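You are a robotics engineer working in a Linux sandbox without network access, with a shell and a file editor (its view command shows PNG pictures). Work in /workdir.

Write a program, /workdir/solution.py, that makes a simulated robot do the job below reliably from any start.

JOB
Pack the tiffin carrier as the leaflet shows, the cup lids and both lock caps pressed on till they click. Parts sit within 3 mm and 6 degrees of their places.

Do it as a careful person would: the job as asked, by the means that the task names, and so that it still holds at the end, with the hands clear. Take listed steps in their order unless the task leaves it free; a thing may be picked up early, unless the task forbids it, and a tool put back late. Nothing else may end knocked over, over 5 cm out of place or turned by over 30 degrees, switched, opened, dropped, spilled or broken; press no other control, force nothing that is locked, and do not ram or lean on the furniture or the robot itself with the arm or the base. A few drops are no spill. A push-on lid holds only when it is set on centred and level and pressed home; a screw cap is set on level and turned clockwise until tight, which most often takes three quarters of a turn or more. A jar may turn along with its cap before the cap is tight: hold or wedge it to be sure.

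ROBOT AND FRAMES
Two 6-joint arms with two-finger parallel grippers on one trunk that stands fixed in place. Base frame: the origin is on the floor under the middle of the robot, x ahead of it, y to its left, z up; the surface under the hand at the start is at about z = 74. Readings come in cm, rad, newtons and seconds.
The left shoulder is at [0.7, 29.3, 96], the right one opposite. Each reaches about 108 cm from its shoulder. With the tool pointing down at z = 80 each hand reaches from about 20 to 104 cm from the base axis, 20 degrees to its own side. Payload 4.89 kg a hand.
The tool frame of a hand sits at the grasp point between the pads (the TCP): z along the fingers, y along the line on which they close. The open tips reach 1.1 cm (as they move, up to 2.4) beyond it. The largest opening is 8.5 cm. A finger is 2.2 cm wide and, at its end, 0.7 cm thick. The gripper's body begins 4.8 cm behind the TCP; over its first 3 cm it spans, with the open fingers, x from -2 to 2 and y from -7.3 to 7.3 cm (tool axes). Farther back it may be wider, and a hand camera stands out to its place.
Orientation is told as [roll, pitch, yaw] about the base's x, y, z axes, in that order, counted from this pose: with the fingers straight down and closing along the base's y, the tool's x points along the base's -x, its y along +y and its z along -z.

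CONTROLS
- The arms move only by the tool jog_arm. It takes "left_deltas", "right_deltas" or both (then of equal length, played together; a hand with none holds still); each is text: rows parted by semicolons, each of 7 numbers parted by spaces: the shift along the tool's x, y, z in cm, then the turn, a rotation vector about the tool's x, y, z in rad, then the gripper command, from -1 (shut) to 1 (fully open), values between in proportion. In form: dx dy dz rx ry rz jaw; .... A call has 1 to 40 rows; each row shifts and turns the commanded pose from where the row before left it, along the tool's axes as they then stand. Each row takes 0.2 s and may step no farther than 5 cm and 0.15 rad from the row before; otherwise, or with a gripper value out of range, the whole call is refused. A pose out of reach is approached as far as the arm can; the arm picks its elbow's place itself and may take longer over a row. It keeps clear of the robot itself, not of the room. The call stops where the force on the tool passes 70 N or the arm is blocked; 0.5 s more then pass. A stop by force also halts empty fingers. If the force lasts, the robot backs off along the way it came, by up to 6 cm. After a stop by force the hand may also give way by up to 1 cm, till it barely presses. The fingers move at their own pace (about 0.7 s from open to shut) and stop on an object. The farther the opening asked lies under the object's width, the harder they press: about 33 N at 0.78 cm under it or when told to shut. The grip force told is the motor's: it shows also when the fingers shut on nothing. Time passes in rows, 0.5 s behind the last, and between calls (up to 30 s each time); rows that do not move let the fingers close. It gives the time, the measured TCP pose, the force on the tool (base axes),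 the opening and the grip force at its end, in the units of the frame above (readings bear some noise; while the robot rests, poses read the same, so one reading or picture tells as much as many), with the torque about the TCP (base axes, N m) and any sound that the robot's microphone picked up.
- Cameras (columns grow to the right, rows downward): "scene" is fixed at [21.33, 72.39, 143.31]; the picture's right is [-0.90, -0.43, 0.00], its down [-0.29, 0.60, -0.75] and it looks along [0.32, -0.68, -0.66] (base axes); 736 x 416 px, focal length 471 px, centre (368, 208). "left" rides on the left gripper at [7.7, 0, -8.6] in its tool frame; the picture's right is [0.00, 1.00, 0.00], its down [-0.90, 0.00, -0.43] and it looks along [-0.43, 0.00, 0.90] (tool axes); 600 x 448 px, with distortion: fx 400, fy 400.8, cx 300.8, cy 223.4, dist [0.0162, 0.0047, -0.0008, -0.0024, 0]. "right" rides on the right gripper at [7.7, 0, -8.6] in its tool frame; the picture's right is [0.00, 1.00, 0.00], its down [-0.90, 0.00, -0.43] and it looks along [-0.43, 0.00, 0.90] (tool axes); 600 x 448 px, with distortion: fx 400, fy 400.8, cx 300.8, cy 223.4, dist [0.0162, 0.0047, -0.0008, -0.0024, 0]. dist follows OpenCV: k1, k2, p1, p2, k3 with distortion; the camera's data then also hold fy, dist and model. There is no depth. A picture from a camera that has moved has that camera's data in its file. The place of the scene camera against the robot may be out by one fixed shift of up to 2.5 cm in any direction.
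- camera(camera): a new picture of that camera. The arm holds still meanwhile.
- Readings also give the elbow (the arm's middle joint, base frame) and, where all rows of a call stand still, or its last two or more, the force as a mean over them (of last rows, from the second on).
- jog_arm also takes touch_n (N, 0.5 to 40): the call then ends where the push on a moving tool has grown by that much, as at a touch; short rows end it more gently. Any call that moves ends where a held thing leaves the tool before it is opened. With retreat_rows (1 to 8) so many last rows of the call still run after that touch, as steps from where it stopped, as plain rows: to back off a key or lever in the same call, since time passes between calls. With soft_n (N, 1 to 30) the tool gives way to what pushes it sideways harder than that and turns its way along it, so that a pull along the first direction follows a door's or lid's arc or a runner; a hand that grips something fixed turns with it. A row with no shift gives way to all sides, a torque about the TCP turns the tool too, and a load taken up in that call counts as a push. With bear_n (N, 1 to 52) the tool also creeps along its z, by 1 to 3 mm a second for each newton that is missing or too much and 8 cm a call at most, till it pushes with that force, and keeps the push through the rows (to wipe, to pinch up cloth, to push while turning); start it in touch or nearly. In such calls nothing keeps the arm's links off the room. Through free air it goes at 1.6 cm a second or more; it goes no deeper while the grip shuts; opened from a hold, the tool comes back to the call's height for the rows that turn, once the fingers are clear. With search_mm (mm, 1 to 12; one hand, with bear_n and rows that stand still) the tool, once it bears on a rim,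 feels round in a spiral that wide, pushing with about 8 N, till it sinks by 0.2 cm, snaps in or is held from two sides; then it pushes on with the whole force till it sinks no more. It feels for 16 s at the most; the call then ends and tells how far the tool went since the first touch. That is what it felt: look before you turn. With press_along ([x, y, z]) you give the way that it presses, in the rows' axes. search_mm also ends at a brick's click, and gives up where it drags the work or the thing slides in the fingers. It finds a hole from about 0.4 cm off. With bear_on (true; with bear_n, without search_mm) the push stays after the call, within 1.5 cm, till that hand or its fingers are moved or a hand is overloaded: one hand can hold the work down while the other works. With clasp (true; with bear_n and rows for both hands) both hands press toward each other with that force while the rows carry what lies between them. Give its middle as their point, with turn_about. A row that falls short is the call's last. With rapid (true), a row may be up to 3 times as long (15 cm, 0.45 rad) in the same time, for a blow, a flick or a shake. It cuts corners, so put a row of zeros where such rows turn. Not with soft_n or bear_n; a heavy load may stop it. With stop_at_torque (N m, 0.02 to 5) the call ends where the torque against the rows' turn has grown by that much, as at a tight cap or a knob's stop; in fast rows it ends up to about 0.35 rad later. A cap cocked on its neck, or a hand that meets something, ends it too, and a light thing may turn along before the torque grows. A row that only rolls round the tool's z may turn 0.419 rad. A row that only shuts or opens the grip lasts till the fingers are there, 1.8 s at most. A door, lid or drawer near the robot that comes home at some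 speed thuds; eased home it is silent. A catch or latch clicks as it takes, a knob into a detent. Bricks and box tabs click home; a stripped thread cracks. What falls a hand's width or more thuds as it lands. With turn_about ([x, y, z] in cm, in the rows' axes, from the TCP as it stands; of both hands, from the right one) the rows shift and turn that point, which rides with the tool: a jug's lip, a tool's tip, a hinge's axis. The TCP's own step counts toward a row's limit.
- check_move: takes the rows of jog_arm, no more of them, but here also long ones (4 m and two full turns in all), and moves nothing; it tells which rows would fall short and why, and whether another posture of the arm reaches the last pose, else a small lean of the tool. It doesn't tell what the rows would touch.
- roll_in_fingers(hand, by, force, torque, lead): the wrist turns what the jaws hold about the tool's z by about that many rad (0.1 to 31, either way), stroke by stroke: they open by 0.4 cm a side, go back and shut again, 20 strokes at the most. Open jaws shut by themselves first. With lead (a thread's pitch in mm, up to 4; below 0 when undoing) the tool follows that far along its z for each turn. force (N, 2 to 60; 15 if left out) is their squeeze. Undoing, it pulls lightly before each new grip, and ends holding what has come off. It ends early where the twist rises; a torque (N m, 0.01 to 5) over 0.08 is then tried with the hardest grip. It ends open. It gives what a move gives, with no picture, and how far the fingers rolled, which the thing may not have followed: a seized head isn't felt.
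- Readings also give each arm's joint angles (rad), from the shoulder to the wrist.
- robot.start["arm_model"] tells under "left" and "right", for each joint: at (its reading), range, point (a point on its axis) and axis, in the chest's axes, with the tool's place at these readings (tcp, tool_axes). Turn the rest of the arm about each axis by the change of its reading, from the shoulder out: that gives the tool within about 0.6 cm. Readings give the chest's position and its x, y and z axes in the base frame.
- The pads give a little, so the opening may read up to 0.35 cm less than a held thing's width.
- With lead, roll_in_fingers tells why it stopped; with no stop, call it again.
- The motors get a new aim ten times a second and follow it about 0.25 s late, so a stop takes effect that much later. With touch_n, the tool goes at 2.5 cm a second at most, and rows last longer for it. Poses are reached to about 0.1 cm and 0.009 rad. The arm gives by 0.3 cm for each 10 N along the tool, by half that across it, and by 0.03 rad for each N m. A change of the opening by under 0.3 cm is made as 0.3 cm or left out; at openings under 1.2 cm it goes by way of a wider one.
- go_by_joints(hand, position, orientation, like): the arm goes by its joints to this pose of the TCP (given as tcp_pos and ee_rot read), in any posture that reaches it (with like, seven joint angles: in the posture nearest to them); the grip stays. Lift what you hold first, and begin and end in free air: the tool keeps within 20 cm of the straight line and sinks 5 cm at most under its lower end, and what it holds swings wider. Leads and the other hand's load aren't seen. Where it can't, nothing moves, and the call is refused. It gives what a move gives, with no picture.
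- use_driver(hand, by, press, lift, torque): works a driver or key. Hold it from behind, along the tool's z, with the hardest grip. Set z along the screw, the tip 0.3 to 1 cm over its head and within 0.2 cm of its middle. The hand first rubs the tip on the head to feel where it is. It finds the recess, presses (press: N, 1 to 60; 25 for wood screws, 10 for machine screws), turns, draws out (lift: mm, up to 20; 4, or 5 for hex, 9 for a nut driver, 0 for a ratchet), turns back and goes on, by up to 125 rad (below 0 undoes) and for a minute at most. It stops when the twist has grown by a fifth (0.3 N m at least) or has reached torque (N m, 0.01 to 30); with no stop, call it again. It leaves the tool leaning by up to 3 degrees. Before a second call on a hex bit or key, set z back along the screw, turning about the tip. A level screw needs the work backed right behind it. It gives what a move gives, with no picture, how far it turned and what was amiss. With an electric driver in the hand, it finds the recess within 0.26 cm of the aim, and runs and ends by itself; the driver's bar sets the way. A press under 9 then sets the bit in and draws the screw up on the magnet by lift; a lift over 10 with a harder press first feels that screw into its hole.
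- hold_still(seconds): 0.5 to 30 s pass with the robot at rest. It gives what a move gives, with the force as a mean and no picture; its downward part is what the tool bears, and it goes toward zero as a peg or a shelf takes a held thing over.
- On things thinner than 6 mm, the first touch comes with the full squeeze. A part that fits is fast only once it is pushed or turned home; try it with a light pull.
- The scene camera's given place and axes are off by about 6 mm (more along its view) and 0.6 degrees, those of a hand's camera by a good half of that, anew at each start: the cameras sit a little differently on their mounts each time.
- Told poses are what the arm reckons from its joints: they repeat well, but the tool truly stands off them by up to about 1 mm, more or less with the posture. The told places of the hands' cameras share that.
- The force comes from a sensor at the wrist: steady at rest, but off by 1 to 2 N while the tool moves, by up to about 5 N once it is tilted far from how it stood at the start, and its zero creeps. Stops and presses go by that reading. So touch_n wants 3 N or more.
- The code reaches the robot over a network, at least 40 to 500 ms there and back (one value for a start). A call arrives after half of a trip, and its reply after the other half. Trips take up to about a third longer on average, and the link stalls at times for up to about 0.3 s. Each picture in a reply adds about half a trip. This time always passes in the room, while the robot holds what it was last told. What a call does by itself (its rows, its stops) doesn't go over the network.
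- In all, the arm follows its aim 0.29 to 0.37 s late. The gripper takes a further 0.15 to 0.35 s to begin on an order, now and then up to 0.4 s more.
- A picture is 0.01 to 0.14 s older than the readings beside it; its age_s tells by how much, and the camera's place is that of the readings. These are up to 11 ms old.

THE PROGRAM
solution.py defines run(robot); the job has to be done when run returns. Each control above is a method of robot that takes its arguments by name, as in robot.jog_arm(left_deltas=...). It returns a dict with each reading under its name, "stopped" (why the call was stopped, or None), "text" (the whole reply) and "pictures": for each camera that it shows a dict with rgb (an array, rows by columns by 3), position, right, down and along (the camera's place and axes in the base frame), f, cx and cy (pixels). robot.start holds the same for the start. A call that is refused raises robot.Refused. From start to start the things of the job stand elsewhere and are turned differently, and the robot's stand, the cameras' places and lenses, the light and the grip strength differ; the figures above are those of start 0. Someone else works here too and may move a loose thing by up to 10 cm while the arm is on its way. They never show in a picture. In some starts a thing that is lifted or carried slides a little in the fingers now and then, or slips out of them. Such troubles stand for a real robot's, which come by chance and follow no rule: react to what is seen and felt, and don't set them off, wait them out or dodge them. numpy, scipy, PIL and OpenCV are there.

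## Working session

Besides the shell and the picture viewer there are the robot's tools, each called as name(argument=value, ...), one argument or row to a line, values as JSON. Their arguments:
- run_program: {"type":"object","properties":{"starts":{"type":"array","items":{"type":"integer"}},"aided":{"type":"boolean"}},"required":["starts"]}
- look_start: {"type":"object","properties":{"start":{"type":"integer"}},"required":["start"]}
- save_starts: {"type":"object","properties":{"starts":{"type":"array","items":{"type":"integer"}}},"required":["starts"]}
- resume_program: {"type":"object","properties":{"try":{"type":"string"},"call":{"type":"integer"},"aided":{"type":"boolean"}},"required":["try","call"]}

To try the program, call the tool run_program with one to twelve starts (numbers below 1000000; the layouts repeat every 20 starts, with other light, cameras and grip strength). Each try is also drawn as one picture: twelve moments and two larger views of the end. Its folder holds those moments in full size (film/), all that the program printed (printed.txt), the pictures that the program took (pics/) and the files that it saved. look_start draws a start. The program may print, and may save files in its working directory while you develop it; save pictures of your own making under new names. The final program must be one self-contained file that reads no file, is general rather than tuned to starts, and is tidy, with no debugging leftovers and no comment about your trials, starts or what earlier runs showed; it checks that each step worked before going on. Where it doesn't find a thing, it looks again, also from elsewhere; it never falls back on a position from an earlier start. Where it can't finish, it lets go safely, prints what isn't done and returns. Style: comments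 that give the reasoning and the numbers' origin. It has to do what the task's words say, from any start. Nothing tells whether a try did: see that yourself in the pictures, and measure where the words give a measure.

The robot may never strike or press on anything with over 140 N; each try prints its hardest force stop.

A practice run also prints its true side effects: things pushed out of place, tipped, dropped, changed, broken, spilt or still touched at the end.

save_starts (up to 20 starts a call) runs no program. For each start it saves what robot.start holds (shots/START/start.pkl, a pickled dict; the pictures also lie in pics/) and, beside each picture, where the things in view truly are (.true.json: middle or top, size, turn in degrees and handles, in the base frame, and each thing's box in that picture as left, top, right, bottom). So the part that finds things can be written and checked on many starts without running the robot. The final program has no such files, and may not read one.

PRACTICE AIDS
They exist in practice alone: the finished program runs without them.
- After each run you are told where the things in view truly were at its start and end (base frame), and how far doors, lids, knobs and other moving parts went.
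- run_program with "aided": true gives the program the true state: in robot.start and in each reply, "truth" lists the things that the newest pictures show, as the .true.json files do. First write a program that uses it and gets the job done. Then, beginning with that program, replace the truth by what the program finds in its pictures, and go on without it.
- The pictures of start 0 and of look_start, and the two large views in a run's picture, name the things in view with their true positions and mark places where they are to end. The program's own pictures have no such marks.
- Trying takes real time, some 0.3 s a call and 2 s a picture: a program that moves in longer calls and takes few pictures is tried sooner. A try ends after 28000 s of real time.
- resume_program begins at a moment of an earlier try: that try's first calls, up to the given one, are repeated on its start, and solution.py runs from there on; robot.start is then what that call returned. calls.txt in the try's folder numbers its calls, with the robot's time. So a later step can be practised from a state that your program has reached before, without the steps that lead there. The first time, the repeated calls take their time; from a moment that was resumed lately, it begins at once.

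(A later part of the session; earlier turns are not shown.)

```bash
cd /workdir && cat src/30_vision.py
```

```text
# ---------------------------------------------------------------------------- seeing

class Shot:
    """A hand camera's picture, with what is needed to lay a model over it."""

    def __init__(self, picture, arm):
        self.arm, self.tool, self.told = arm, arm.aim, told_camera(picture)
        self.focal = np.array([picture["f"], picture.get("fy", picture["f"])])
        self.centre = np.array([picture["cx"], picture["cy"]])
        self.lens = np.array(picture.get("dist", np.zeros(5)), float)
        rgb = cv2.GaussianBlur(picture["rgb"].astype(np.float32), (0, 0), 0.7)
        self.size = np.array(rgb.shape[1::-1])
        # Ratios of colours hold through shade and exposure; the added 4 tames the grain in the dark.
        red, green, blue = cv2.split(np.log(rgb + 4))
        self.colours = np.dstack([red - green, green - blue, rgb.mean(2)])
        # Each channel is scaled so that a step of 1 within two pixels stands clear of the grain.
        self.channels = [rgb.mean(2) / 7, ((red + green) / 2 - blue) / 0.07, (green - blue) / 0.035,
                         (green - red) / 0.07, (red - 2 * green + blue) / 0.04]
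        fingers = finger_boxes(arm.reading("gripper_width"))
        self.fingers = np.vstack([fingers, fingers[:, [0, 1, 3, 2, 4, 5]] * (1, 1, -1, -1, 1, 1)])
        self.load = None  # the outline of a held part, once `hide` has marked it

    @property
    def camera(self):
        return self.told @ self.arm.correction

    @property
    def eye(self):
        return self.camera[:3, 3]

    def project(self, points):
        local = moved(inverse(self.camera), points)
        x, y = (local[:, :2] / np.maximum(local[:, 2:], 0.1)).clip(-3, 3).T
        k1, k2, p1, p2 = self.lens[:4]
        r2 = x * x + y * y
        gain = 1 + k1 * r2 + k2 * r2 * r2
        return self.centre + self.focal * np.c_[x * gain + 2 * p1 * x * y + p2 * (r2 + 2 * x * x),
                                                y * gain + 2 * p2 * x * y + p1 * (r2 + 2 * y * y)]

    def point_at(self, pixel, z):
        """Where a pixel's ray meets a level plane. The lens bends it too little to matter here."""
        ray = self.camera[:3, :3] @ np.r_[(pixel - self.centre) / self.focal, 1]
        return self.eye + ray * (z - self.eye[2]) / min(ray[2], -0.05)

    def shows(self, points):
        """Which points lie in the picture and behind neither the fingers nor the load."""
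        pixels = self.project(points)
        shown = ((pixels > 3) & (pixels < self.size - 4)).all(1)
        if self.load is not None:
            shown &= sample(self.load, pixels[:, None])[:, 0] == 0
        low = shown & (pixels[:, 1] > self.centre[1])  # the fingers are in the picture's lower half
        if low.any():
            to_tool = inverse(self.tool)
            eye = moved(to_tool, self.eye)
            rays = (moved(to_tool, points[low]) - eye + 1e-9).T[:, None]
            sides = [(self.fingers[:, k::2] + grow - eye).T[..., None] / rays for k, grow in ((0, -0.05), (1, 0.05))]
            enter, leave = np.minimum(*sides).max(0), np.maximum(*sides).min(0)
            shown[low] = ~((enter < leave) & (enter > 0) & (enter < 0.97)).any(0)
        return shown

    def hide(self, points):
        self.load = np.zeros(self.size[::-1], np.uint8)
        hull = cv2.convexHull(self.project(points).astype(np.int32))
        cv2.fillConvexPoly(self.load, hull, 255)
        cv2.polylines(self.load, [hull], True, 255, 12)

    def mask(self, colour):
        limits = np.array([[colour[0], colour[2], 25], [colour[1], colour[3], 256]])
        return cv2.inRange(self.colours, *limits)


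def sample(image, pixels):
    """The image's values at (..., 2) pixel positions."""
    grid = pixels.astype(np.float32).reshape(len(pixels), -1, 2)
    values = cv2.remap(image, grid, None, cv2.INTER_LINEAR, borderMode=cv2.BORDER_REPLICATE)
    return values.reshape(pixels.shape[:-1] + image.shape[2:])


class Match:
    """A model's edges laid over a picture, each with the way to the nearest such edge in it."""

    def __init__(self, shot, kind, place, reach):
        edges = kind.edges(moved(inverse(place), shot.eye))
        points = moved(place, edges[:, :3])
        shown = shot.shows(points)
        self.shot, self.share_shown = shot, shown.mean()
        edges, self.points = edges[shown], points[shown]
        self.offset, self.found = np.zeros(len(edges)), np.zeros(len(edges), bool)
        self.pull = np.zeros((len(edges), 3))  # how a point's motion moves its edge, in px per cm
        if len(edges):
            self.search(edges, place, reach)

    def search(self, edges, place, reach):
        shot = self.shot
        pixels = shot.project(self.points)
        along = unit(shot.project(self.points + 0.01 * edges[:, 3:6] @ place[:3, :3].T) - pixels)
        outward = along[:, ::-1] * (-1, 1)
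        steps = np.arange(-reach - 2, reach + 3)
        lines = (pixels[:, None, None] + outward[:, None, None] * steps[:, None, None]
                 + along[:, None, None] * np.array([-1, 0, 1])[:, None])
        profile = np.zeros((len(edges), len(steps)))
        for channel in set(edges[:, 6].astype(int)):
            rows = edges[:, 6] == channel
            profile[rows] = sample(shot.channels[channel], lines[rows]).mean(2)
        fall = profile[:, :-2] - profile[:, 2:]
        before, here, after, steps = fall[:, :-2], fall[:, 1:-1], fall[:, 2:], steps[2:-2]
        merit = np.where((here >= before) & (here > after) & (here > 1),
                         np.sqrt(abs(here)) * np.exp(-(steps / reach) ** 2), 0)
        best = np.arange(len(edges)), merit.argmax(1)
        bend = np.minimum(before[best] - 2 * here[best] + after[best], -1e-6)
        self.offset = steps[best[1]] + np.clip((before[best] - after[best]) / bend / 2, -0.5, 0.5)
        self.found = merit[best] > 0
        local = moved(inverse(shot.camera), self.points)
        slope = np.c_[outward, -(outward * local[:, :2]).sum(1) / local[:, 2]]
        self.pull = shot.focal[0] / local[:, 2:] * slope @ shot.camera[:3, :3].T

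    def levers(self, axes):
        """How the edges move with a twist of the part in these axes."""
        return np.c_[self.pull @ axes[:3, :3], np.cross(self.points - axes[:3, 3], self.pull) @ axes[:3, :3]]


def agreement(matches, within=1.5):
    """The share of the shown edges that the pictures bear out; 0 where too little is shown."""
    if max(match.share_shown for match in matches) < 0.25:
        return 0.0
    return np.concatenate([m.found * np.exp(-(m.offset / within) ** 2 / 2) for m in matches]).mean()


def robust_step(matches, levers, reach, spread, so_far):
    """The least-squares step that closes the offsets, held by a prior and deaf to stray edges."""
    offsets = np.concatenate([match.offset for match in matches])
    found = np.concatenate([match.found for match in matches])
    stiffness = np.diag(1 / np.square(spread))
    step = np.zeros(len(spread))
    for scale in (reach, reach / 2, reach / 4, reach / 4):
        weights = found / (1 + ((offsets - levers @ step) / max(scale, 0.7)) ** 2) / max(scale, 1.5) ** 2
        step = np.linalg.solve((levers.T * weights) @ levers + stiffness,
                               (levers.T * weights) @ offsets - stiffness @ so_far)
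    return step


def spread(x, y, z, roll, pitch, yaw):
    """How far a guess may be off, in cm and degrees."""
    return np.r_[x, y, z, np.radians([roll, pitch, yaw])] + 1e-4


LEVEL = spread(3, 3, 0.15, 0, 0, 20)
FREE = spread(3, 3, 2, 25, 25, 20)


def fit(kind, guess, shots, doubt, reaches=(12, 8, 5, 3, 2), axes=None):
    """Moves a guessed pose until the part's edges lie on those in the pictures. Gives pose and agreement."""
    axes = shift(*moved(guess, kind.middle)) if axes is None else axes
    change, place = np.zeros(6), guess
    for reach in reaches:
        matches = [Match(shot, kind, place, reach) for shot in shots]
        change += robust_step(matches, np.vstack([m.levers(axes) for m in matches]), reach, doubt, change)
        place = axes @ twist(change) @ inverse(axes) @ guess
    return place, agreement([Match(shot, kind, place, 3) for shot in shots])


def best_fit(kind, guesses, shots, doubt, keep=3, reaches=(12, 8, 5, 3, 2), axes=None):
    """Fits from the most promising of several guesses and gives the best outcome."""
    if len(guesses) > keep:
        guesses = sorted(guesses, key=lambda guess: -agreement(
            [Match(shot, kind, guess, reaches[0]) for shot in shots], reaches[0] / 3))[:keep]
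    return max((fit(kind, guess, shots, doubt, reaches, axes) for guess in guesses), key=lambda result: result[1])


def fit_any_yaw(kind, guess, shot, doubt):
    """As fit, for a part of which only the middle is known."""
    if kind.spin < 180 and kind is not CAP:
        return fit(kind, guess, [shot], doubt, (8, 5, 3))
    for step, reaches in ((15, (8, 5, 3)), (6, (4, 3, 2))):
        guesses = [guess @ turn("z", angle) for angle in range(0, 180, step)]
        guess, score = best_fit(kind, guesses, [shot], doubt, 2, reaches)
    return guess, score


def tipped(kind, place, by=24):
    """The pose tipped to four sides, as a part lies across the board's edge."""
    middle = shift(*moved(place, kind.middle))
    return [middle @ turn("z", way) @ turn("x", by) @ turn("z", -way) @ inverse(middle) @ place
            for way in yaw_of(place) + np.arange(0, 360, 90)]


def patches(shot, kind, floor):
    """The middles of the patches in a picture that have the kind's colour and about its size."""
    area, z = kind.patch[0], floor + kind.patch[1]
    scale = shot.focal[0] / length(shot.point_at(shot.centre, z) - shot.eye)
    # Closing bridges a string, a rod or a hole; opening parts neighbours that touch in the picture.
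    mask = shot.mask(kind.colour)
    for operation, size in ((cv2.MORPH_CLOSE, 0.7), (cv2.MORPH_OPEN, 0.3 * math.sqrt(area))):
        brush = cv2.getStructuringElement(cv2.MORPH_ELLIPSE, (round(size * scale / 2) * 2 + 1,) * 2)
        mask = cv2.morphologyEx(mask, operation, brush)
    _, _, stats, middles = cv2.connectedComponentsWithStats(mask)
    for pixels, middle in zip(stats[1:, cv2.CC_STAT_AREA], middles[1:]):
        point, right, below = (shot.point_at(middle + step, z) for step in ((0, 0), (1, 0), (0, 1)))
        if 0.45 < pixels * length(np.cross(right - point, below - point)) / area < 2.4:
            yield point


def painted_as(place, shots):
    """Which tier stands there, by the colour of its outer wall."""
    points = moved(place, circle(6.8, 3.0))
    outward = unit(points - moved(place, (0, 0, 3.0)))
    colours = np.vstack([sample(shot.colours, shot.project(points))[
        shot.shows(points) & ((outward * unit(shot.eye - points)).sum(1) > 0.25)] for shot in shots])
    if len(colours) < 8:
        return None
    return min(TIERS, key=lambda tier: length(np.median(colours[:, :2], axis=0) - tier.paint))


def detect(kind, shots, is_taken, floor):
    """The poses of the parts of a kind that pictures from high up show, the surest first."""
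    found, tried = [], []
    for point in (point for shot in shots for point in patches(shot, kind, floor)):
        guess = upright((*point[:2], floor))
        if (is_taken(guess) or any(gap_between(guess, other) < 0.7 for other in tried)
                or any(gap_between(guess, place) < 1.6 for _, place in found)):
            continue
        tried.append(guess)
        near = [shot for shot in shots if shot.shows(moved(guess, kind.body[::4])).mean() > 0.7]
        near = sorted(near, key=lambda shot: length(shot.eye - point))[:3]
        if not near or (kind in TIERS and painted_as(guess, shots) is not kind):
            continue
        place, _ = fit_any_yaw(kind, guess, near[0], spread(3, 3, 0.3, 2, 2, 20))
        place, score = fit(kind, place, near, spread(1, 1, 1, 10, 10, 10), (5, 3, 2))
        if score < 0.6:
            place, score = best_fit(kind, [place] + tipped(kind, place), near, spread(1, 1, 1, 10, 10, 10), 5, (8, 5, 3, 2))
        if score > 0.5 and all(gap_between(place, other) > 1.6 for _, other in found):
            found.append((score, place))
    return sorted(found, key=lambda result: -result[0])


def find_rectangle(kind, shots, z, may_lie_at):
    """Where on a level plane a rectangle of the kind's colour stands out most from its surround."""
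    shape, corner = (90, 170), np.array([30, -80])  # 1 cm cells over all that the arms reach
    points = np.c_[np.indices(shape).reshape(2, -1).T + corner, np.full(np.prod(shape), z)]
    votes, looks = np.zeros(shape), np.full(shape, 1e-3)
    for shot in shots:
        shown = shot.shows(points).reshape(shape)
        votes += shown * sample(shot.mask(kind.colour), shot.project(points).reshape(*shape, 2)) / 255
        looks += shown
    maps = np.dstack([votes / looks, may_lie_at(points).reshape(shape)])
    inner = (kind.size[1] | 1, kind.size[0] | 1)
    outer = (inner[0] + 6, inner[1] + 6)
    results = []
    for yaw in range(-30, 31):
        turning = cv2.getRotationMatrix2D((shape[1] / 2, shape[0] / 2), yaw, 1)
        share, allowed = cv2.split(
            cv2.warpAffine(maps, turning, shape[::-1], flags=cv2.INTER_LINEAR | cv2.WARP_INVERSE_MAP))
        inside, around = (cv2.boxFilter(share, -1, size, normalize=False) for size in (inner, outer))
        contrast = inside / np.prod(inner) - (around - inside) / (np.prod(outer) - np.prod(inner))
        _, top, _, spot = cv2.minMaxLoc(contrast * allowed)
        results.append((top, upright((*(corner + (turning @ (*spot, 1))[::-1]), TABLE), yaw)))
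    return max(results, key=lambda result: result[0])
```

```bash
cd /workdir && cat src/40_arm.py src/50_room.py
```

```text
# ---------------------------------------------------------------------------- the arms

FULL_OPENING = 8.53


def posture(side, tools):
    """Solves the arm for many tool poses. The lengths are those of robot.start["arm_model"].

    Gives the span that upper arm and forearm have to bridge (they add up to 81.7), the last
    joint's angle and the arm's bearing (both rad), and points along wrist and forearm.
    """
    sign = 1 if side == "left" else -1
    shoulder = np.array([6.0, 42.0 * sign, 96.0])
    tool_x, tool_z = tools[:, :3, 0], tools[:, :3, 2]
    wrist = tools[:, :3, 3] - 24.2 * tool_z
    east, north = (wrist - shoulder)[:, :2].T
    bearing = np.arctan2(north, east) + sign * np.arcsin(np.minimum(13.4 / np.hypot(east, north), 1))
    out = np.c_[np.cos(bearing), np.sin(bearing), 0 * bearing]
    across = np.cross((0, 0, 1), out)
    link = unit(np.cross(tool_z, across))
    bend = wrist - 10 * link
    forearm_end = bend + 13.4 * sign * across
    span = length(forearm_end - shoulder, axis=1)
    rise = np.arcsin((forearm_end - shoulder)[:, 2] / span) + np.arccos(
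        np.clip((42.5 ** 2 + span ** 2 - 39.2 ** 2) / (2 * 42.5 * span), -1, 1))
    elbow = shoulder + 42.5 * (out * np.cos(rise)[:, None] + np.outer(np.sin(rise), (0, 0, 1)))
    roll = np.arctan2((np.cross(tool_x, link) * tool_z).sum(1), -(tool_x * link).sum(1))
    links = [wrist + 5 * tool_z, wrist, wrist - 2 * tool_z, bend - 2 * link, bend + 3 * link,
             (bend + forearm_end) / 2] + [forearm_end + f * (elbow - forearm_end) for f in np.arange(0, 0.7, 0.15)]
    return span, roll, bearing, np.stack(links, 1)


def reachable(side, tools):
    """True for poses with the elbow neither stretched nor folded and the wrist off its stop at 3.05 rad."""
    span, roll, _, _ = posture(side, tools)
    return (span < 80.7) & (span > 25) & (abs(roll) < 2.95)


def glide(side, start, end, step, ease=False):
    """Tool poses from start (left out) to end, at most `step` cm and 1.8 * step degrees apart.

    The turn is split into a spin about the vertical and a lean, so a level load stays level, and
    the spin goes round the way that keeps the wrist off its stop.
    """
    change = end[:3, :3] @ start[:3, :3].T
    quaternion = Rotation.from_matrix(change).as_quat()
    spin = 2 * math.atan2(quaternion[2], quaternion[3])
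    lean = Rotation.from_matrix(turn("z", -math.degrees(spin))[:3, :3] @ change).as_rotvec()
    _, roll, bearing, _ = posture(side, np.array([start, end]))
    spin += 2 * math.pi * round((np.diff(bearing - roll)[0] - spin) / (2 * math.pi))
    travel = end[:3, 3] - start[:3, 3]
    count = max(1, math.ceil(max(length(travel), math.degrees(math.hypot(spin, length(lean))) / 1.8) / step))
    weights = np.r_[0.25, 0.6, np.ones(count - 1), 0.6, 0.25] if ease and count > 1 else np.ones(count)
    share = np.cumsum(weights)[:, None] / weights.sum()
    tools = np.tile(np.eye(4), (len(share), 1, 1))
    tools[:, :3, :3] = (Rotation.from_rotvec(share * (0, 0, spin))
                        * Rotation.from_rotvec(share * lean)).as_matrix() @ start[:3, :3]
    tools[:, :3, 3] = start[:3, 3] + share * travel
    return tools


def told_camera(picture):
    left, _, right = np.linalg.svd(np.c_[picture["right"], picture["down"], picture["along"]])
    return pose(left @ right, picture["position"])


class Arm:
    """One arm with its gripper and camera.

    The tool's pose is taken from the camera's told pose whenever there is a picture, so that
    what the camera measures and where the tool is sent share one frame.
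    """

    def __init__(self, robot, side):
        self.robot, self.side = robot, side
        self.reply = robot.start
        self.offset = np.zeros(3)       # tool by the camera minus tool by the readings
        self.aim = self.felt_pose()
        self.mount = inverse(self.aim) @ told_camera(robot.start["pictures"][side])
        self.correction = np.eye(4)     # the true camera in the told camera's frame
        self.opening = FULL_OPENING     # as last asked
        self.load = None                # the part in the fingers
        self.hold = None                # its pose in the tool frame
        self.clicked = False            # set whenever a snap is heard

    def reading(self, name):
        return self.reply[f"{self.side}_{name}"]

    def felt_pose(self):
        attitude = Rotation.from_euler("xyz", self.reading("ee_rot")).as_matrix() @ DOWN[:3, :3]
        return pose(attitude, np.add(self.reading("tcp_pos"), self.offset))

    def follow(self, tools, **options):
        """Sends the tool through these poses, a row each. Gives the reason of a stop, or None."""
        for first in range(0, len(tools), 40):
            rows = []
            for tool in tools[first:first + 40]:
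                row = np.r_[untwist(inverse(self.aim) @ tool), 2 * self.opening / FULL_OPENING - 1]
                rows.append(" ".join(f"{value:.5f}" for value in row))
                self.aim = tool
            try:
                self.reply = self.robot.jog_arm(**{f"{self.side}_deltas": "; ".join(rows)}, **options)
            except self.robot.Refused as refusal:
                self.shoot()  # tells where the tool has stayed
                raise Setback(f"a move was refused: {refusal}") from refusal
            self.clicked |= any(sound in str(self.reply.get("heard")) for sound in ("snap", "click"))
            stopped = self.reply["stopped"]
            if stopped:
                self.aim = self.felt_pose()
                if "left the tool" not in stopped:
                    return stopped
                if self.load:
                    raise Slipped(f"the {self.load.kind.name} slipped out of the fingers")
                return self.follow(self.path_to(tools[-1], 1.0), **options)  # only a pressed part was left
        return None

    def path_to(self, tool, step):
        return list(glide(self.side, self.aim, tool, step))

    def feel_to(self, tool, force=4.0):
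        """Moves till the tool is there or something pushes back. Gives the way that is left.

        Rows of 2 mm at the end keep the overshoot of a stop, which takes 0.3 s, at about 3 mm.
        """
        way = tool[:3, 3] - self.aim[:3, 3]
        near = shift(*(-unit(way) * min(1.2, length(way)))) @ tool
        tools = self.path_to(near, 0.5) + list(glide(self.side, near, tool, 0.2))
        stopped = self.follow(tools + [tool], touch_n=force)
        return np.dot(tool[:3, 3] - self.aim[:3, 3], unit(way)) if stopped else 0.0

    def move(self, *waypoints, step=4.0):
        """A move through free air. Two rows of rest at its end let the arm settle."""
        corners = [self.aim, *waypoints]
        tools = [tool for start, end in zip(corners, waypoints)
                 for tool in glide(self.side, start, end, step, ease=True)]
        stopped = self.follow(tools + [corners[-1]] * 2)
        if stopped:
            raise Setback(f"the {self.side} arm was stopped: {stopped}")

    def grip(self, opening):
        """Asks for an opening and gives the width that the fingers reached."""
        self.opening = min(opening, FULL_OPENING)
        self.follow([self.aim])
        return self.reading("gripper_width")

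    def shoot(self):
        picture = self.robot.camera(camera=self.side)["pictures"][self.side]
        self.aim = told_camera(picture) @ inverse(self.mount)
        self.offset = self.aim[:3, 3] - self.reading("tcp_pos")
        return Shot(picture, self)

    def viewpoint(self, target, distance, yaw, pitch):
        """The tool pose that shows the target just above the picture's middle, clear of the fingers."""
        attitude = turn("z", yaw) @ turn("y", pitch) @ DOWN
        seen_at = moved(attitude @ self.mount, distance * unit(np.array([0, -0.08, 1])))
        return shift(*(np.asarray(target) - seen_at)) @ attitude

# ---------------------------------------------------------------------------- keeping clear

# The hand behind its fingers, as boxes in the tool frame with 4 mm to spare: linkage, base,
# camera, and the plug box opposite the camera.
HAND_BOXES = np.array([(-2, 2, -7.3, 7.3, -11, -4.8), (-3.9, 3.9, -4.2, 4.2, -18, -7.8),
                       (3.5, 9.6, -1.6, 1.6, -13, -7), (-5.9, -3, -1.8, 1.8, -13, -8.8)]) + (-0.4, 0.4) * 3
LINK_RADIUS = 6.0


class Part:
    def __init__(self, kind, place):
        self.kind, self.pose = kind, place
        self.seat = None  # once it is packed: its pose in the carrier's frame

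    @property
    def middle(self):
        return moved(self.pose, self.kind.middle)

    @property
    def shell(self):
        return moved(self.pose, self.kind.shell)


def raised(frame, by):
    return shift(z=by) @ frame


def backed(tool, by):
    """The tool drawn back as nearly straight up as keeps its fingers on both sides of a part."""
    closing = tool[:3, 1]
    return shift(*(by * unit((0, 0, 1) - closing * closing[2]))) @ tool


class Room:
    """What one arm has to keep clear of, at one opening and with or without a load."""

    def __init__(self, side, board, things, opening, load=None, hold=None):
        self.side, self.to_board = side, inverse(board.pose)
        self.points = np.vstack([thing.shell for thing in (board, *things)])
        self.tall = self.points[self.points[:, 2] > BOARD + 7]
        self.boxes = np.vstack([finger_boxes(opening), HAND_BOXES])
        corners = np.vstack([box_corners(box) for box in self.boxes])
        self.corners = np.vstack([corners, corners * (1, -1, 1)])
        self.hold = hold if load else None
        if load is not None:
            self.load_box = np.c_[load.kind.shell.min(0), load.kind.shell.max(0)]
            self.load_box[2, 0] = 0
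            self.corners = np.vstack([self.corners, moved(hold, load.kind.body[::3])])

    def gap(self, tool, links):
        """The least distance from hand, load, wrist and forearm to anything; below 0 they overlap."""
        corners = moved(tool, self.corners)
        over_board = (abs(moved(self.to_board, corners)[:, :2]) < np.divide(Board.size, 2)).all(1)
        gaps = [3.0, (corners[:, 2] - np.where(over_board, BOARD, TABLE)).min(), links[:, 2].min() - LINK_RADIUS - BOARD]
        near = self.points[((self.points > corners.min(0) - 3) & (self.points < corners.max(0) + 3)).all(1)]
        if len(near):
            local = moved(inverse(tool), near).T
            local[1] = abs(local[1])  # the hand is the same on both sides
            gaps.append(np.maximum(self.boxes.T[0::2, :, None] - local[:, None],
                                   local[:, None] - self.boxes.T[1::2, :, None]).max(0).min())
            if self.hold is not None:
                local = moved(inverse(tool @ self.hold), near)
                gaps.append(np.maximum(self.load_box[:, 0] - local, local - self.load_box[:, 1]).max(1).min())
        tall = self.tall[self.tall[:, 2] > links[:, 2].min() - LINK_RADIUS - 3]
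        if len(tall):
            gaps.append(length(tall[:, None] - links, axis=2).min() - LINK_RADIUS)
        return min(gaps)

    def gaps(self, tools):
        return np.array([self.gap(tool, links) for tool, links in zip(tools, posture(self.side, tools)[3])])

    def strain(self, tool, rise, way=raised):
        """The cost of coming down to a pose from `rise` above it; infinite where that can't be."""
        if tool[2, 2] > -0.35:
            return math.inf
        column = np.array([way(tool, by) for by in np.linspace(0, rise, 1 + math.ceil(rise / 2))])
        if not reachable(self.side, column).all():
            return math.inf
        span, roll, _, links = posture(self.side, column)
        gap = math.inf
        for step, step_links in zip(column, links):
            gap = min(gap, self.gap(step, step_links))
            if gap < 0.03:
                return math.inf
        return 6 * max(0, 0.5 - gap) + max(0, span.max() - 77) / 2 + abs(roll[0]) / 4

    def lifted(self, tool, height):
        """The pose at no less than this height, drawn in toward the shoulder as far as the reach demands."""
        tool = raised(tool, max(0, height - tool[2, 3]))
        for _ in range(30):
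            span, _, bearing, _ = posture(self.side, tool[None])
            if span[0] < 80.6:
                break
            tool = shift(-math.cos(bearing[0]), -math.sin(bearing[0])) @ tool
        return tool

    def route(self, start, goal, ceiling):
        """Waypoints up, over and down: the best trade between a short way and a wide berth, or None."""
        floor = min(0, *self.gaps(np.array([start, goal]))) - 0.05
        lowest = max(start[2, 3], goal[2, 3])
        if gap_between(start, goal) > 6:
            lowest = max(lowest, *(ceiling + tool[2, 3] - moved(tool, self.corners)[:, 2].min()
                                   for tool in (start, goal)))
        routes = [[goal]] if min(start[2, 3], goal[2, 3]) >= lowest - 3 or gap_between(start, goal) <= 6 else []
        for height in np.arange(lowest, max(lowest + 1, 114), 3.5):
            routes.append([self.lifted(start, height), self.lifted(goal, height), goal])
        best, best_cost = None, math.inf
        for waypoints in routes:
            tools = np.vstack([glide(self.side, a, b, 1.5) for a, b in zip([start] + waypoints, waypoints)])
            if len(tools) >= best_cost or not reachable(self.side, tools[len(tools) > 3 and 3:]).all():
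                continue
            gaps = self.gaps(tools)
            cost = len(tools) + 10 * (np.maximum(0, 2 - gaps) ** 2).sum()
            if gaps.min() > floor and cost < best_cost:
                best, best_cost = waypoints, cost
        return best
```

```bash
cd /workdir && cat src/60_bench.py
```

```text
# ---------------------------------------------------------------------------- knowing where things are

class Carrier(Kind):
    """The frame with all that is packed so far, as one model made of what shows on top."""

    name, distance = "carrier", 29

    def __init__(self, packed):
        top = [part for part in packed if part.kind.threaded or part.kind is FRAME][-1]
        self.height = 2 * moved(top.seat, top.kind.middle)[2]
        self.whole, self.pieces = [top], np.zeros((0, 7))
        lids = [part for part in packed if part.kind in (COVER, HANDLE)]
        if lids or top is not packed[-1]:  # the tier's floor, or its rim too, is covered
            tier = [part for part in packed if part.kind in TIERS][-1]
            self.whole = lids
            self.pieces = self.seated(tier, Tier.eyes if lids else np.vstack([Tier.rim, Tier.eyes]))

    @staticmethod
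    def seated(part, edges):
        return np.c_[moved(part.seat, edges[:, :3]), edges[:, 3:6] @ part.seat[:3, :3].T, edges[:, 6]]

    def edges(self, eye):
        return np.vstack([self.pieces] + [self.seated(part, part.kind.edges(moved(inverse(part.seat), eye)))
                                          for part in self.whole])


class Bench:
    """The two arms and the map of the work place, and all the ways of looking that keep it true."""

    def __init__(self, robot):
        self.arms = [Arm(robot, side) for side in ("left", "right")]
        self.board = Part(Board(), upright((70, 0, TABLE)))  # a stand-in until the first survey
        self.leaflet = []
        self.parts, self.packed = [], []
        self.carrier_seen_by = None

    @property
    def frame(self):
        return self.packed[0]

    def loose(self, kind):
        return [part for part in self.parts if part.kind is kind and part.seat is None]

    def in_carrier(self, kind, place):
        middle = moved(place, kind.middle)
        return (length(middle[:2] - self.frame.pose[:2, 3]) < ROD_X + 1
                and middle[2] > BOARD + 1.2 + kind.middle[2])

    def room(self, arm, opening=None, without=None):
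        """What the arm meets as it is, or, with an opening, what the bare hand would meet."""
        things = [part for part in self.parts + self.leaflet if part not in (without, arm.load)]
        if opening is None:
            return Room(arm.side, self.board, things, arm.opening, arm.load, arm.hold)
        return Room(arm.side, self.board, things, opening)

    # ---- moving about

    def route(self, arm, goal):
        # Any loose thing may have been moved unseen, so the way leads over the tallest of them:
        # the bare frame, and later the handle.
        tallest = ROD_TOP if len(self.packed) < 2 else HANDLE.height
        return self.room(arm).route(arm.aim, goal, BOARD + tallest + 1.5)

    def park(self, arm):
        """Out of the other arm's way, high up in front of the arm's own shoulder."""
        spot = shift(40, 52 if arm.side == "left" else -52, 110) @ DOWN
        if length(arm.aim[:3, 3] - spot[:3, 3]) > 1:
            self.travel(arm, spot, alone=False)

    def travel(self, arm, goal, alone=True):
        for other in self.arms:
            if alone and other is not arm:
                self.park(other)
        route = self.route(arm, goal)
        if route is None:
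            raise Setback(f"the {arm.side} hand finds no free way")
        arm.move(*route, step=3.0 if arm.load else 4.5)

    def view(self, arm, target, distance, dislike, without=None):
        """Takes a picture from the free viewpoint that is least disliked.

        dislike(direction, tool) is a cost in degrees; the direction points from the target to the eye.
        """
        arm.opening = FULL_OPENING  # the fingers leave the picture's middle on the way
        room = self.room(arm)
        screens = np.vstack([part.shell for part in self.parts if part is not without]) - target
        screens = screens[(screens[:, 2] > 1) & (length(screens, axis=1) < distance)]
        options = []
        for yaw, pitch, extra in itertools.product(range(-180, 180, 20), (-36, -24, -12, 0, 11, 21), (0, 4, 9)):
            tool = arm.viewpoint(target, distance + extra, yaw, pitch)
            direction = unit(moved(tool, arm.mount[:3, 3]) - target)
            in_the_way = (length(np.cross(screens, direction), axis=1) < 2.5).sum() if without else 0
            swing = math.degrees(length(untwist(inverse(arm.aim) @ tool)[3:]))
            options.append((dislike(direction, tool) + 2 * extra + swing / 12 + min(in_the_way, 40), tool))
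        options.sort(key=lambda option: option[0])
        tools = np.array([tool for _, tool in options])
        for tool in tools[reachable(arm.side, tools)]:
            if room.gaps(tool[None])[0] > 1.5 and self.route(arm, tool):
                self.travel(arm, tool)
                return arm.shoot()
        raise Setback(f"the {arm.side} hand finds no place to look from")

    def view_twice(self, arm, target, distance, without=None, apart=40):
        """One picture from above and one from aside, which together give height and tilt."""
        first = self.view(arm, target, distance, lambda way, _: angle_between(way, (0, 0, 1)), without)
        second = self.view(arm, target, distance, lambda way, _: (
            abs(angle_between(way, first.eye - target) - apart) + angle_between(way, (0, 0, 1)) / 4), without)
        return [first, second]

    # ---- the whole table

    def sweep(self, yaw=0):
        """Overlapping pictures from 46 cm, by each arm of its half of the table."""
        shots = []
        for arm, sign in zip(self.arms, (1, -1)):
            arm.opening = FULL_OPENING
            for x, y, pitch in ((60, 2, 12), (60, 26, 12), (60, 50, 12), (82, 50, 0), (82, 26, 0), (82, 2, 0)):
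                tool = arm.viewpoint((x, sign * y, BOARD), 46, sign * yaw, pitch)
                self.travel(arm, self.room(arm).lifted(tool, 0))
                shots.append(arm.shoot())
        return shots

    def is_taken(self, place):
        """True on the leaflet, whose drawings mimic the parts, and where a known part stands."""
        for leaflet in self.leaflet:
            behind, aside, _ = moved(inverse(leaflet.pose), place[:3, 3])
            if behind > -2.5 and abs(aside) < 22 + behind:
                return True
        return any(length(part.shell[:, :2] - place[:2, 3], axis=1).min() < 1.0
                   or gap_between(part.pose, place) < min(part.kind.radius, part.kind.distance / 5)
                   for part in self.parts if part.middle[2] + part.kind.middle[2] > place[2, 3] + 0.3)

    def missing(self, kind):
        return kind.count - sum(part.kind is kind for part in self.parts)

    def add_missing(self, kind, shots, floor=BOARD):
        if self.missing(kind):
            found = detect(kind, shots, self.is_taken, floor)
            self.parts += [Part(kind, place) for _, place in found[:self.missing(kind)]]

    def map_out(self, shots, kinds):
        contrast, place = find_rectangle(self.board.kind, shots, BOARD, lambda points: np.ones(len(points)))
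        if contrast < 0.3:
            raise Setback("the work board was not found")
        self.board.pose = fit(self.board.kind, place, shots, spread(2, 2, 0, 0, 0, 3))[0]

        def just_behind_board(points):
            behind, aside, _ = moved(inverse(self.board.pose), points).T
            return (behind > 16) & (behind < 38) & (abs(aside) < 40)

        contrast, place = find_rectangle(Leaflet(), shots, TABLE, just_behind_board)
        self.leaflet = [Part(Leaflet(), place)] if contrast > 0.25 else []
        self.parts = []
        for kind in kinds:
            self.add_missing(kind, shots)

    def calibrate(self, arm):
        """Finds how the camera truly sits on the hand, which is some millimetres off what is told.

        A tier is seen from all sides; only the true mount lets one pose of it fit every picture.
        """
        home = np.array([70, 15 if arm.side == "left" else -15, BOARD])
        tiers = sorted((part for part in self.parts if part.kind in TIERS), key=lambda part: length(part.middle - home))
        for tier in tiers * 2:
            shots, felt = [], []
            for yaw, pitch in ((0, 21), (0, -24), (-80, 0), (-140, 11), (80, 0), (140, 11)):
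                wish = arm.viewpoint(tier.middle, 27, yaw, pitch)
                shots.append(self.view(arm, tier.middle, 27, lambda _, tool: 3 * math.degrees(
                    length(untwist(inverse(wish) @ tool)[3:]))))
                felt.append(np.array(arm.reading("tcp_pos")))
            # The told camera and the told TCP differ by the told mount and by one fixed shift.
            turned = np.vstack([np.c_[shot.tool[:3, :3], np.eye(3)] for shot in shots])
            apart = np.concatenate([shot.told[:3, 3] - tcp for shot, tcp in zip(shots, felt)])
            arm.mount[:3, 3] = np.linalg.lstsq(turned, apart, rcond=None)[0][:3]
            start = fit_any_yaw(tier.kind, fit(tier.kind, tier.pose, shots[:1], LEVEL, (30, 15, 8))[0], shots[0], LEVEL)[0]
            place, change = start, np.r_[np.zeros(6), untwist(arm.correction)]
            for reach in (24, 16, 12, 8, 5, 3, 2, 2):
                matches = [Match(shot, tier.kind, place, reach) for shot in shots]
                levers = np.vstack([np.c_[m.levers(start), -m.levers(m.shot.camera)] for m in matches])
                change += robust_step(matches, levers, reach, np.r_[FREE, spread(0.5, 0.5, 0.5, 0.5, 0.5, 0.5)], change)
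                place, arm.correction = start @ twist(change[:6]), twist(change[6:])
            if min(agreement([Match(shot, tier.kind, place, 3)]) for shot in shots) > 0.5:
                return
            arm.correction = np.eye(4)
        raise Setback(f"the {arm.side} camera could not be calibrated")

    def survey(self):
        shots = self.sweep()
        self.map_out(shots, (*TIERS, FRAME, COVER))
        for arm in self.arms[::-1]:
            self.calibrate(arm)
        self.map_out(shots, (*TIERS, FRAME, COVER, LID, CUP, ROTI, VADAI, HANDLE, CAP))
        for kind in KINDS:
            self.search(kind)
        self.packed = self.loose(FRAME)
        self.frame.seat = np.eye(4)

    def search(self, kind, arm=None, near=None):
        """Looks for the parts of a kind that are not on the map: near a point, then all over from three sides."""
        if near is not None:
            floor = max(BOARD, near[2] - kind.middle[2])
            shots = self.view_twice(arm, near, kind.distance + 16, apart=25)
            for level in sorted({floor, BOARD}, reverse=True):
                self.add_missing(kind, shots, level)
        for yaw in (-50, 50, 0):
            if self.missing(kind):
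                shots = self.sweep(yaw)
                for other in KINDS:
                    self.add_missing(other, shots)
        if self.missing(kind):
            raise Setback(f"a {kind.name} is nowhere to be seen")

    # ---- single parts

    def measure(self, part, shots):
        """The pose of a part from close pictures, or None where it isn't there."""
        kind, reaches = part.kind, (24, 14, 8, 5, 3, 2)
        place, score = fit(kind, part.pose, shots, FREE, reaches)
        if score < 0.85:  # a part that is tipped or turned can mislead a fit that starts from the old pose
            guesses = tipped(kind, kind.levelled(place)) + [fit_any_yaw(kind, place, shots[0], LEVEL)[0], place]
            place, score = best_fit(kind, guesses, shots, FREE, len(guesses), reaches[1:])
        flat, flat_score = fit(kind, kind.levelled(place), shots, spread(1, 1, 1, 0, 0, 10), (5, 3, 2))
        if flat_score > score - 0.04:
            place, score = flat, flat_score
        return place if score > 0.58 else None

    def find(self, arm, part):
        """Brings a loose part's pose up to date and gives the pictures. If it is gone, it is searched for."""
        shots = self.view_twice(arm, part.middle, part.kind.distance, part)
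        place = self.measure(part, shots)
        if place is None:
            self.parts.remove(part)
            self.search(part.kind, arm, part.middle)
            raise Setback(f"the {part.kind.name} was not where it was expected")
        part.pose = place
        if part.kind is CAP and place[2, 0] < 0.7:
            self.face_cap(arm, part, shots)
        return shots

    def face_cap(self, arm, cap, shots):
        """Tells a lying cap's ends apart by the dark bore, as its outline hardly does."""
        axis = cap.pose[:3, 0]
        shot = self.view(arm, cap.middle, 14, lambda way, _: 2 * min(
            angle_between(way, (0, 0, 0.9) + sign * axis) for sign in (-1, 1)), cap)
        toward = cap.pose @ turn("z", 180 if np.dot(shot.eye - cap.middle, axis) > 0 else 0)
        end = fit(CAP, toward, [shot], spread(0.3, 0.3, 0.1, 0, 0, 3), (14, 8, 5, 3))[0] @ CAP.lying
        bore, face = (sample(shot.colours, shot.project(moved(end, lathe(rings, count=12))))[:, 2]
                      for rings in ([(0.08, 0), (0.16, 0), (0.24, 0)], [(0.62, 0)]))
        # The bore has a fifth of the brass's brightness at most, the closed end about as much.
        cap.pose = toward if np.percentile(bore, 25) < 0.45 * np.median(face) else toward @ turn("z", 180)
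        place = self.measure(cap, shots)
        if place is None or place[:3, 0] @ cap.pose[:3, 0] < 0.9:
            raise Setback("the lock cap's ends could not be told apart")
        cap.pose = place

    # ---- the carrier

    def set_carrier(self, place):
        for part in self.packed:
            part.pose = place @ part.seat

    def fit_carrier(self, shots, doubt, reaches=(12, 8, 5, 3, 2)):
        """Updates the carrier's pose from pictures. False where they don't bear it out."""
        place, score = fit(Carrier(self.packed), self.frame.pose, shots, doubt, reaches)
        if score > 0.58:
            self.set_carrier(place)
        return score > 0.58

    def find_carrier(self, arm):
        """Measures the carrier with the arm that will load it, as the two arms differ by up to 2 mm."""
        carrier = Carrier(self.packed)
        for distance in (carrier.distance, carrier.distance + 12, carrier.distance):
            shots = self.view_twice(arm, moved(self.frame.pose, carrier.middle), distance)
            if self.fit_carrier(shots, spread(3, 3, 0.5, 0, 0, 20), (24, 14, 8, 5, 3, 2)):
                self.carrier_seen_by = arm
                return
            # It may have been moved by up to 10 cm.
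            guesses = [shift(x, y) @ self.frame.pose for x, y in itertools.product(range(-12, 13, 2), repeat=2)]
            place = best_fit(carrier, guesses, shots[:1], LEVEL, 12, (16, 12, 8, 5))[0]
            place, score = fit_any_yaw(carrier, place, shots[0], LEVEL)
            if score > 0.58:  # of the two ways round, take the one that keeps the filled seats filled
                self.set_carrier(place @ turn("z", 0 if place[:3, 0] @ self.frame.pose[:3, 0] > 0 else 180))
        raise Setback("the carrier was not found")
```

```bash
cd /workdir && cat src/70_job.py
```

```text
# ---------------------------------------------------------------------------- the job

# The leaflet's steps after the frame, in its order, with each part's place in the frame's axes.
# The frame's plate is 1.3 high, each tier adds 4.7 and has a floor of 0.5.
STEPS = (
    (GREEN_TIER, [shift(z=1.3)]),
    (CUP, [shift(x, y, 1.8) for x, y in CUP_SEATS]),
    (LID, [shift(x, y, 3.8) for x, y in CUP_SEATS]),
    (CREAM_TIER, [shift(z=6.0)]),
    (ROTI, [shift(0, y, 6.5) for y in (-2.5, 2.5)]),
    (PINK_TIER, [shift(z=10.7)]),
    (VADAI, [shift(x, y, 11.2) for x, y in VADAI_SEATS]),
    (COVER, [shift(z=15.3)]),
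    (HANDLE, [shift(z=15.3)]),
    (CAP, [shift(x, 0, 17.6) @ inverse(CAP.lying) for x in (-ROD_X, ROD_X)]),
)

Stance = collections.namedtuple("Stance", "cost tool opening")
Plan = collections.namedtuple("Plan", "cost arm part grasp pick put")
NO_STANCE = Stance(math.inf, None, None)
TOO_HARD = 16  # a plan's cost; one with 2 mm of room at both ends and the arm stretched stays under it


class Packer(Bench):

    # ---- planning

    def rise(self, kind, place):
        """How far a part has to go straight up from a place before it is free to travel."""
        if not self.in_carrier(kind, place):
            return 5.0
        return max(5.0, self.frame.pose[2, 3] + ROD_TOP + 0.7 - moved(place, kind.shell)[:, 2].min())

    def stances(self, arm, part, place):
        """For each of the kind's grasps, the best way to hold the part at a place."""
        kind, rise = part.kind, self.rise(part.kind, place)
        room = functools.lru_cache(None)(lambda opening: self.room(arm, opening, part))
        stances = []
        for grasp in kind.grasps():
            best = NO_STANCE
            for tool in (place @ spin @ grasp.tool for spin in kind.spins()):
                # Shut, the hand goes straight up or down; level pads bear the weight best.
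                shut = room(grasp.width).strain(tool, rise) / 2 + 5 * abs(tool[2, 1])
                for play in (kind.play, 0.45, 0.25):
                    cost, opening = shut + 6 * max(0, 0.6 - play), grasp.width + 2 * play
                    if cost < best.cost:
                        cost += room(opening).strain(tool, rise, backed)
                    if cost < best.cost:
                        best = Stance(cost, tool, opening)
            stances.append(best)
        return stances

    @staticmethod
    def combine(arm, part, picks, puts):
        return min((Plan(grasp.cost + pick.cost + put.cost, arm, part, grasp, pick, put)
                    for grasp, pick, put in zip(part.kind.grasps(), picks, puts)), key=lambda plan: plan.cost)

    def plan(self, arms, parts, goal):
        """The cheapest way for one of the arms to carry one of the parts straight to the goal."""
        plans = []
        for arm in arms:
            puts = self.stances(arm, parts[0], raised(goal, parts[0].kind.drop))
            plans += [self.combine(arm, part, self.stances(arm, part, part.pose), puts) for part in parts]
        return min(plans, key=lambda plan: plan.cost + (plan.arm is not self.carrier_seen_by))

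    def free_places(self, part):
        """Level places on the board with room for the part and the fingers, those both arms reach first."""
        half = np.divide(Board.size, 2) - part.kind.radius - 0.5
        spots = moved(self.board.pose, [(x, y, 1.0) for x in np.arange(-half[0], half[0], 3)
                                        for y in np.arange(-half[1], half[1], 3)])
        others = np.vstack([other.shell for other in self.parts if other is not part])[:, :2]
        for spot in sorted(spots, key=lambda spot: length(spot[:2] - (55, 0))):
            if length(others - spot[:2], axis=1).min() > part.kind.radius + 2.5:
                yaws = range(0, 360, 45) if part.kind is CAP else range(0, part.kind.spin, 45)
                yield from (upright(spot, yaw) for yaw in yaws)

    def plan_relay(self, part, goal):
        """A carry to a free place on the board, from where the part can go straight to the goal."""
        picks = [self.stances(arm, part, part.pose) for arm in self.arms]
        puts = [self.stances(arm, part, raised(goal, part.kind.drop)) for arm in self.arms]
        best, best_cost = None, math.inf
        for place in itertools.islice(self.free_places(part), 24):
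            there = [self.stances(arm, part, place) for arm in self.arms]
            first, second = (min(map(self.combine, self.arms, [part] * 2, *ends), key=lambda plan: plan.cost)
                             for ends in ((picks, there), (there, puts)))
            if first.cost + second.cost < best_cost:
                best, best_cost = first, first.cost + second.cost
            if best_cost < 8:
                break
        if best is None:
            raise Setback(f"no hand can bring the {part.kind.name} to its place")
        return best

    # ---- picking and placing

    def pick(self, plan):
        arm, part, kind = plan.arm, plan.part, plan.part.kind
        hold, rise = inverse(plan.grasp.tool), self.rise(kind, part.pose)
        arm.grip(plan.pick.opening)
        self.travel(arm, backed(plan.pick.tool, rise))
        if rise > 5:
            arm.move(backed(plan.pick.tool, 5), step=2.0)
        # A last look: from here the hand only goes straight down, so little of the arm's error is left.
        place, score = fit(kind, plan.pick.tool @ hold, [arm.shoot()], spread(0.3, 0.3, 0, 0, 0, 2))
        if score < 0.55:
            raise Setback(f"the {kind.name} is no longer under the hand")
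        part.pose, tool = place, place @ plan.grasp.tool
        arm.move(backed(tool, 4.5), step=1.0)
        try:
            if arm.feel_to(tool) > 0.3:
                raise Setback(f"the fingers met something on their way to the {kind.name}")
            if abs(arm.grip(kind.squeeze) - plan.grasp.width) > min(0.55, 0.7 * kind.width):
                raise Setback(f"the fingers did not get hold of the {kind.name}")
        except Setback:
            self.let_go(arm, plan.pick.opening, rise)
            raise
        arm.load, arm.hold = part, hold
        arm.move(raised(tool, rise), step=1.0)

    def let_go(self, arm, opening, rise):
        if arm.load:
            arm.load.pose, arm.load = arm.aim @ arm.hold, None
        arm.grip(opening)
        arm.follow(arm.path_to(backed(arm.aim, 3), 0.6))
        arm.move(backed(arm.aim, rise - 3), step=2.0)

    def check_hold(self, arm):
        """Sees how the part sits in the fingers, where it may have slid. Gives the picture."""
        shot, kind = arm.shoot(), arm.load.kind
        place, slack = shot.tool @ arm.hold, spread(*kind.slack)
        pads = shot.tool @ shift(z=tip_reach(kind.width) - 0.8)
        # One picture tells depth and tilt only roughly, so the part counts as unmoved unless
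        # another pose fits clearly better.
        near, score = fit(kind, place, [shot], slack / 12, (5, 3, 2), pads)
        guesses = [pads @ shift(z=down) @ turn("y", swing) @ inverse(pads) @ place
                   for down, swing in itertools.product((0, 0.6), (0, -15, 15))]
        far, far_score = best_fit(kind, guesses, [shot], slack, 3, (24, 14, 8, 5, 3, 2), pads)
        if max(score, far_score) < 0.5:
            raise Setback(f"the {kind.name} is not seen in the fingers")
        place = far if far_score > score + 0.05 else near
        arm.hold = inverse(shot.tool) @ place
        shot.hide(moved(place, kind.body))
        return shot

    def hover(self, arm, seat, rise):
        """Holds the load straight over a seat in the carrier, by what the pictures there show of both."""
        for _ in range(3):
            tool = raised(self.frame.pose @ seat @ inverse(arm.hold), rise)
            self.travel(arm, tool) if gap_between(tool, arm.aim) > 3 else arm.move(tool, step=1.5)
            if not self.fit_carrier([self.check_hold(arm)], spread(0.15, 0.15, 0, 0, 0, 0.7)):
                self.carrier_seen_by = None
                raise Setback("the carrier is not seen under the hand")
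            off = untwist(inverse(arm.aim) @ raised(self.frame.pose @ seat @ inverse(arm.hold), rise))
            if length(off[:3]) < 0.4 and length(off[3:]) < 0.06:
                return

    def put_in(self, plan):
        arm, kind = plan.arm, plan.part.kind
        seat = inverse(self.frame.pose) @ plan.put.tool @ inverse(plan.grasp.tool)
        high = self.rise(kind, self.frame.pose @ seat)
        low = high if kind.threaded else min(high, 5.5)
        if low < high:
            self.hover(arm, seat, high)
        # A part that is set down by touch is aimed 3 mm into its seat.
        deeper = 0.0 if kind.drop else 0.3
        for nudge in ((0, 0), (0, 0), (0.15, 0), (-0.15, 0), (0, 0.15), (0, -0.15)):
            self.hover(arm, seat, low)
            tool = shift(*nudge) @ self.frame.pose @ seat @ inverse(arm.hold)
            arm.move(raised(tool, low - 0.1), step=1.0)
            if arm.feel_to(raised(tool, -deeper)) < deeper + 0.25:
                self.let_go(arm, plan.put.opening, high)
                return
            arm.move(raised(tool, low), step=0.7)
        raise Setback(f"the {kind.name} does not go into its place")

    def put_down(self, arm, place, opening):
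        """Sets the load down by touch at a pose of it on the board, or where it was taken."""
        rise = self.rise(arm.load.kind, place)
        self.travel(arm, raised(place @ inverse(arm.hold), rise))
        try:
            self.check_hold(arm)
        except Setback:
            pass  # set down by touch, it comes to no harm wherever it is in the fingers
        tool = place @ inverse(arm.hold)
        arm.move(raised(tool, rise - 0.1), step=1.0)
        arm.feel_to(raised(tool, -0.15))
        self.let_go(arm, opening, rise)

    def carry(self, plan):
        arm, part = plan.arm, plan.part
        goal = plan.put.tool @ inverse(plan.grasp.tool)
        try:
            try:
                self.pick(plan)
                if self.in_carrier(part.kind, goal):
                    self.put_in(plan)
                else:
                    self.put_down(arm, goal, plan.put.opening)
            except Setback as trouble:
                if arm.load and not isinstance(trouble, Slipped):
                    self.put_down(arm, part.pose, plan.pick.opening)
                raise
        except Slipped:
            place = part.kind.levelled(arm.aim @ arm.hold)
            floor = goal[2, 3] - part.kind.drop if self.in_carrier(part.kind, place) else BOARD
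            self.let_go(arm, plan.grasp.width + 0.5, max(5, BOARD + ROD_TOP + 3 - arm.aim[2, 3]))
            part.pose = raised(place, floor - place[2, 3])
            raise

    # ---- checking and pressing

    def goal(self, kind, seat):
        """Where a part belongs. A lid belongs on its cup as that really stands."""
        goal = self.frame.pose @ seat
        if kind is LID:
            cup = min((part for part in self.packed if part.kind is CUP), key=lambda cup: gap_between(cup.pose, goal))
            goal[:2, 3] = cup.pose[:2, 3]
        return goal

    def sits(self, part, seat):
        """Whether a part, as last measured, is at its place: within 3 mm and 6 degrees, less a margin."""
        kind, goal = part.kind, self.goal(part.kind, seat)
        off = part.middle - moved(goal, kind.middle)
        swing = min(math.degrees(length(untwist(inverse(goal @ spin) @ part.pose)[3:])) for spin in kind.spins())
        if kind.spin < 180:
            axis = 0 if kind is CAP else 2
            swing = angle_between(part.pose[:3, axis], goal[:3, axis])
        # The rods themselves hold what is threaded on them, and the frame may have given a little.
        return length(off[:2]) < (0.5 if kind.threaded else 0.25) and abs(off[2]) < 0.4 and swing < 5

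    def check(self, arm, part, seat):
        shots = self.find(arm, part)
        if not self.in_carrier(part.kind, part.pose):
            return False
        if not part.kind.threaded:
            self.fit_carrier(shots, spread(0.3, 0.3, 0.3, 0, 0, 2))
        return self.sits(part, seat)

    def press_stance(self, arm, part, top, opening):
        room, best = self.room(arm, opening, part), NO_STANCE
        for yaw, lean in itertools.product(range(0, 360, 15), Kind.leans):
            tool = shift(*top) @ turn("z", yaw) @ pinch((0, 0, 0), opening, lean)
            if part.kind is LID:  # a leaning fingertip touches with its lower edge, 1.1 cm off its middle
                tool = tool @ shift(x=1.1 * np.sign(tool[2, 0]) * (lean != 0))
            cost = abs(lean) / 4 + room.strain(tool, self.rise(part.kind, part.pose))
            if cost < best.cost:
                best = Stance(cost, tool, opening)
        return best

    def press(self, arm, part):
        """Presses a lid or a cap with the fingertips, harder and harder, till it clicks."""
        top = part.middle + (0, 0, 0.8 if part.kind is LID else 1.05)
        # The rods stand outside the frame's foot, so a push on a cap aims inward or it would tip the frame.
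        push = (0, 0, -1) + (part.kind is CAP) * 0.2 * unit((self.frame.pose[:3, 3] - top) * (1, 1, 0))
        stances = {other: self.press_stance(other, part, top, 2.0 if part.kind is LID else 0.0) for other in self.arms}
        arm = min(stances, key=lambda other: stances[other].cost + 2 * (other is not arm))
        _, tool, opening = stances[arm]
        if tool is None:
            raise Setback(f"no hand can press on the {part.kind.name}")
        rise = self.rise(part.kind, part.pose)
        self.travel(arm, raised(tool, rise))
        arm.grip(opening)
        arm.move(raised(tool, 1.2), step=1.5)
        arm.clicked = False
        if 0 < arm.feel_to(raised(tool, -0.6)) < 1.1:
            for force in (14, 24, 34, 43, 52):
                if not arm.clicked:
                    arm.follow([arm.aim] * 6, bear_n=force, press_along=list(unit(push) @ tool[:3, :3]))
            arm.follow([arm.aim])
        arm.follow(arm.path_to(raised(tool, 1.5), 0.5))
        arm.shoot()
        arm.move(raised(tool, rise), step=2.0)
        arm.grip(FULL_OPENING)
        if not arm.clicked:
            raise Setback(f"the {part.kind.name} did not click")

    # ---- the steps

    def attempt(self, kind, seat):
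        """One try at filling a seat. False where it only brought the part within reach."""
        self.search(kind)
        # A part that lies amiss in the carrier is in the way of any other.
        parts = [part for part in self.loose(kind) if self.in_carrier(kind, part.pose)] or self.loose(kind)
        cost, arm, part, *_ = self.plan(self.arms, parts, self.goal(kind, seat))
        if cost > TOO_HARD:  # perhaps only by the rough pose, so the nearer arm takes a close look
            arm = self.arms[int(part.pose[1, 3] < 0)]
        elif self.carrier_seen_by is not arm:
            self.find_carrier(arm)
        if not self.check(arm, part, seat):
            goal = self.goal(kind, seat)
            plan = self.plan([arm], [part], goal)
            if plan.cost > TOO_HARD or self.carrier_seen_by is not arm:
                if self.plan(self.arms, [part], goal).cost > TOO_HARD:
                    self.carry(self.plan_relay(part, goal))
                return False
            self.carry(plan)
            if not self.check(arm, part, seat):
                raise Setback(f"the {kind.name} does not sit right")
        if kind in (LID, CAP):
            self.press(arm, part)
        part.seat = seat if kind.threaded else inverse(self.frame.pose) @ part.pose
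        self.packed.append(part)
        if kind.threaded and kind is not CAP:
            self.set_carrier(shift(*(part.pose[:2, 3] - self.frame.pose[:2, 3])) @ self.frame.pose)
        return True

    def fill(self, kind, seat):
        for _ in range(8):
            try:
                if self.attempt(kind, seat):
                    return
            except Setback as trouble:
                print(f"Trying again: {trouble}.")
        raise Setback(f"the {kind.name} could not be packed")

    def stand_clear(self):
        for arm in self.arms:
            try:
                self.park(arm)
            except Setback as trouble:
                print(f"Not parked: {trouble}.")


def run(robot):
    packer = Packer(robot)
    to_do = [(kind, seat) for kind, seats in STEPS for seat in seats]
    try:
        packer.survey()
        while to_do:
            packer.fill(*to_do[0])
            to_do.pop(0)
        print("The tiffin carrier is packed.")
    except Setback as trouble:
        print(f"Giving up: {trouble}. Not packed: {', '.join(kind.name for kind, _ in to_do)}.")
    packer.stand_clear()
```

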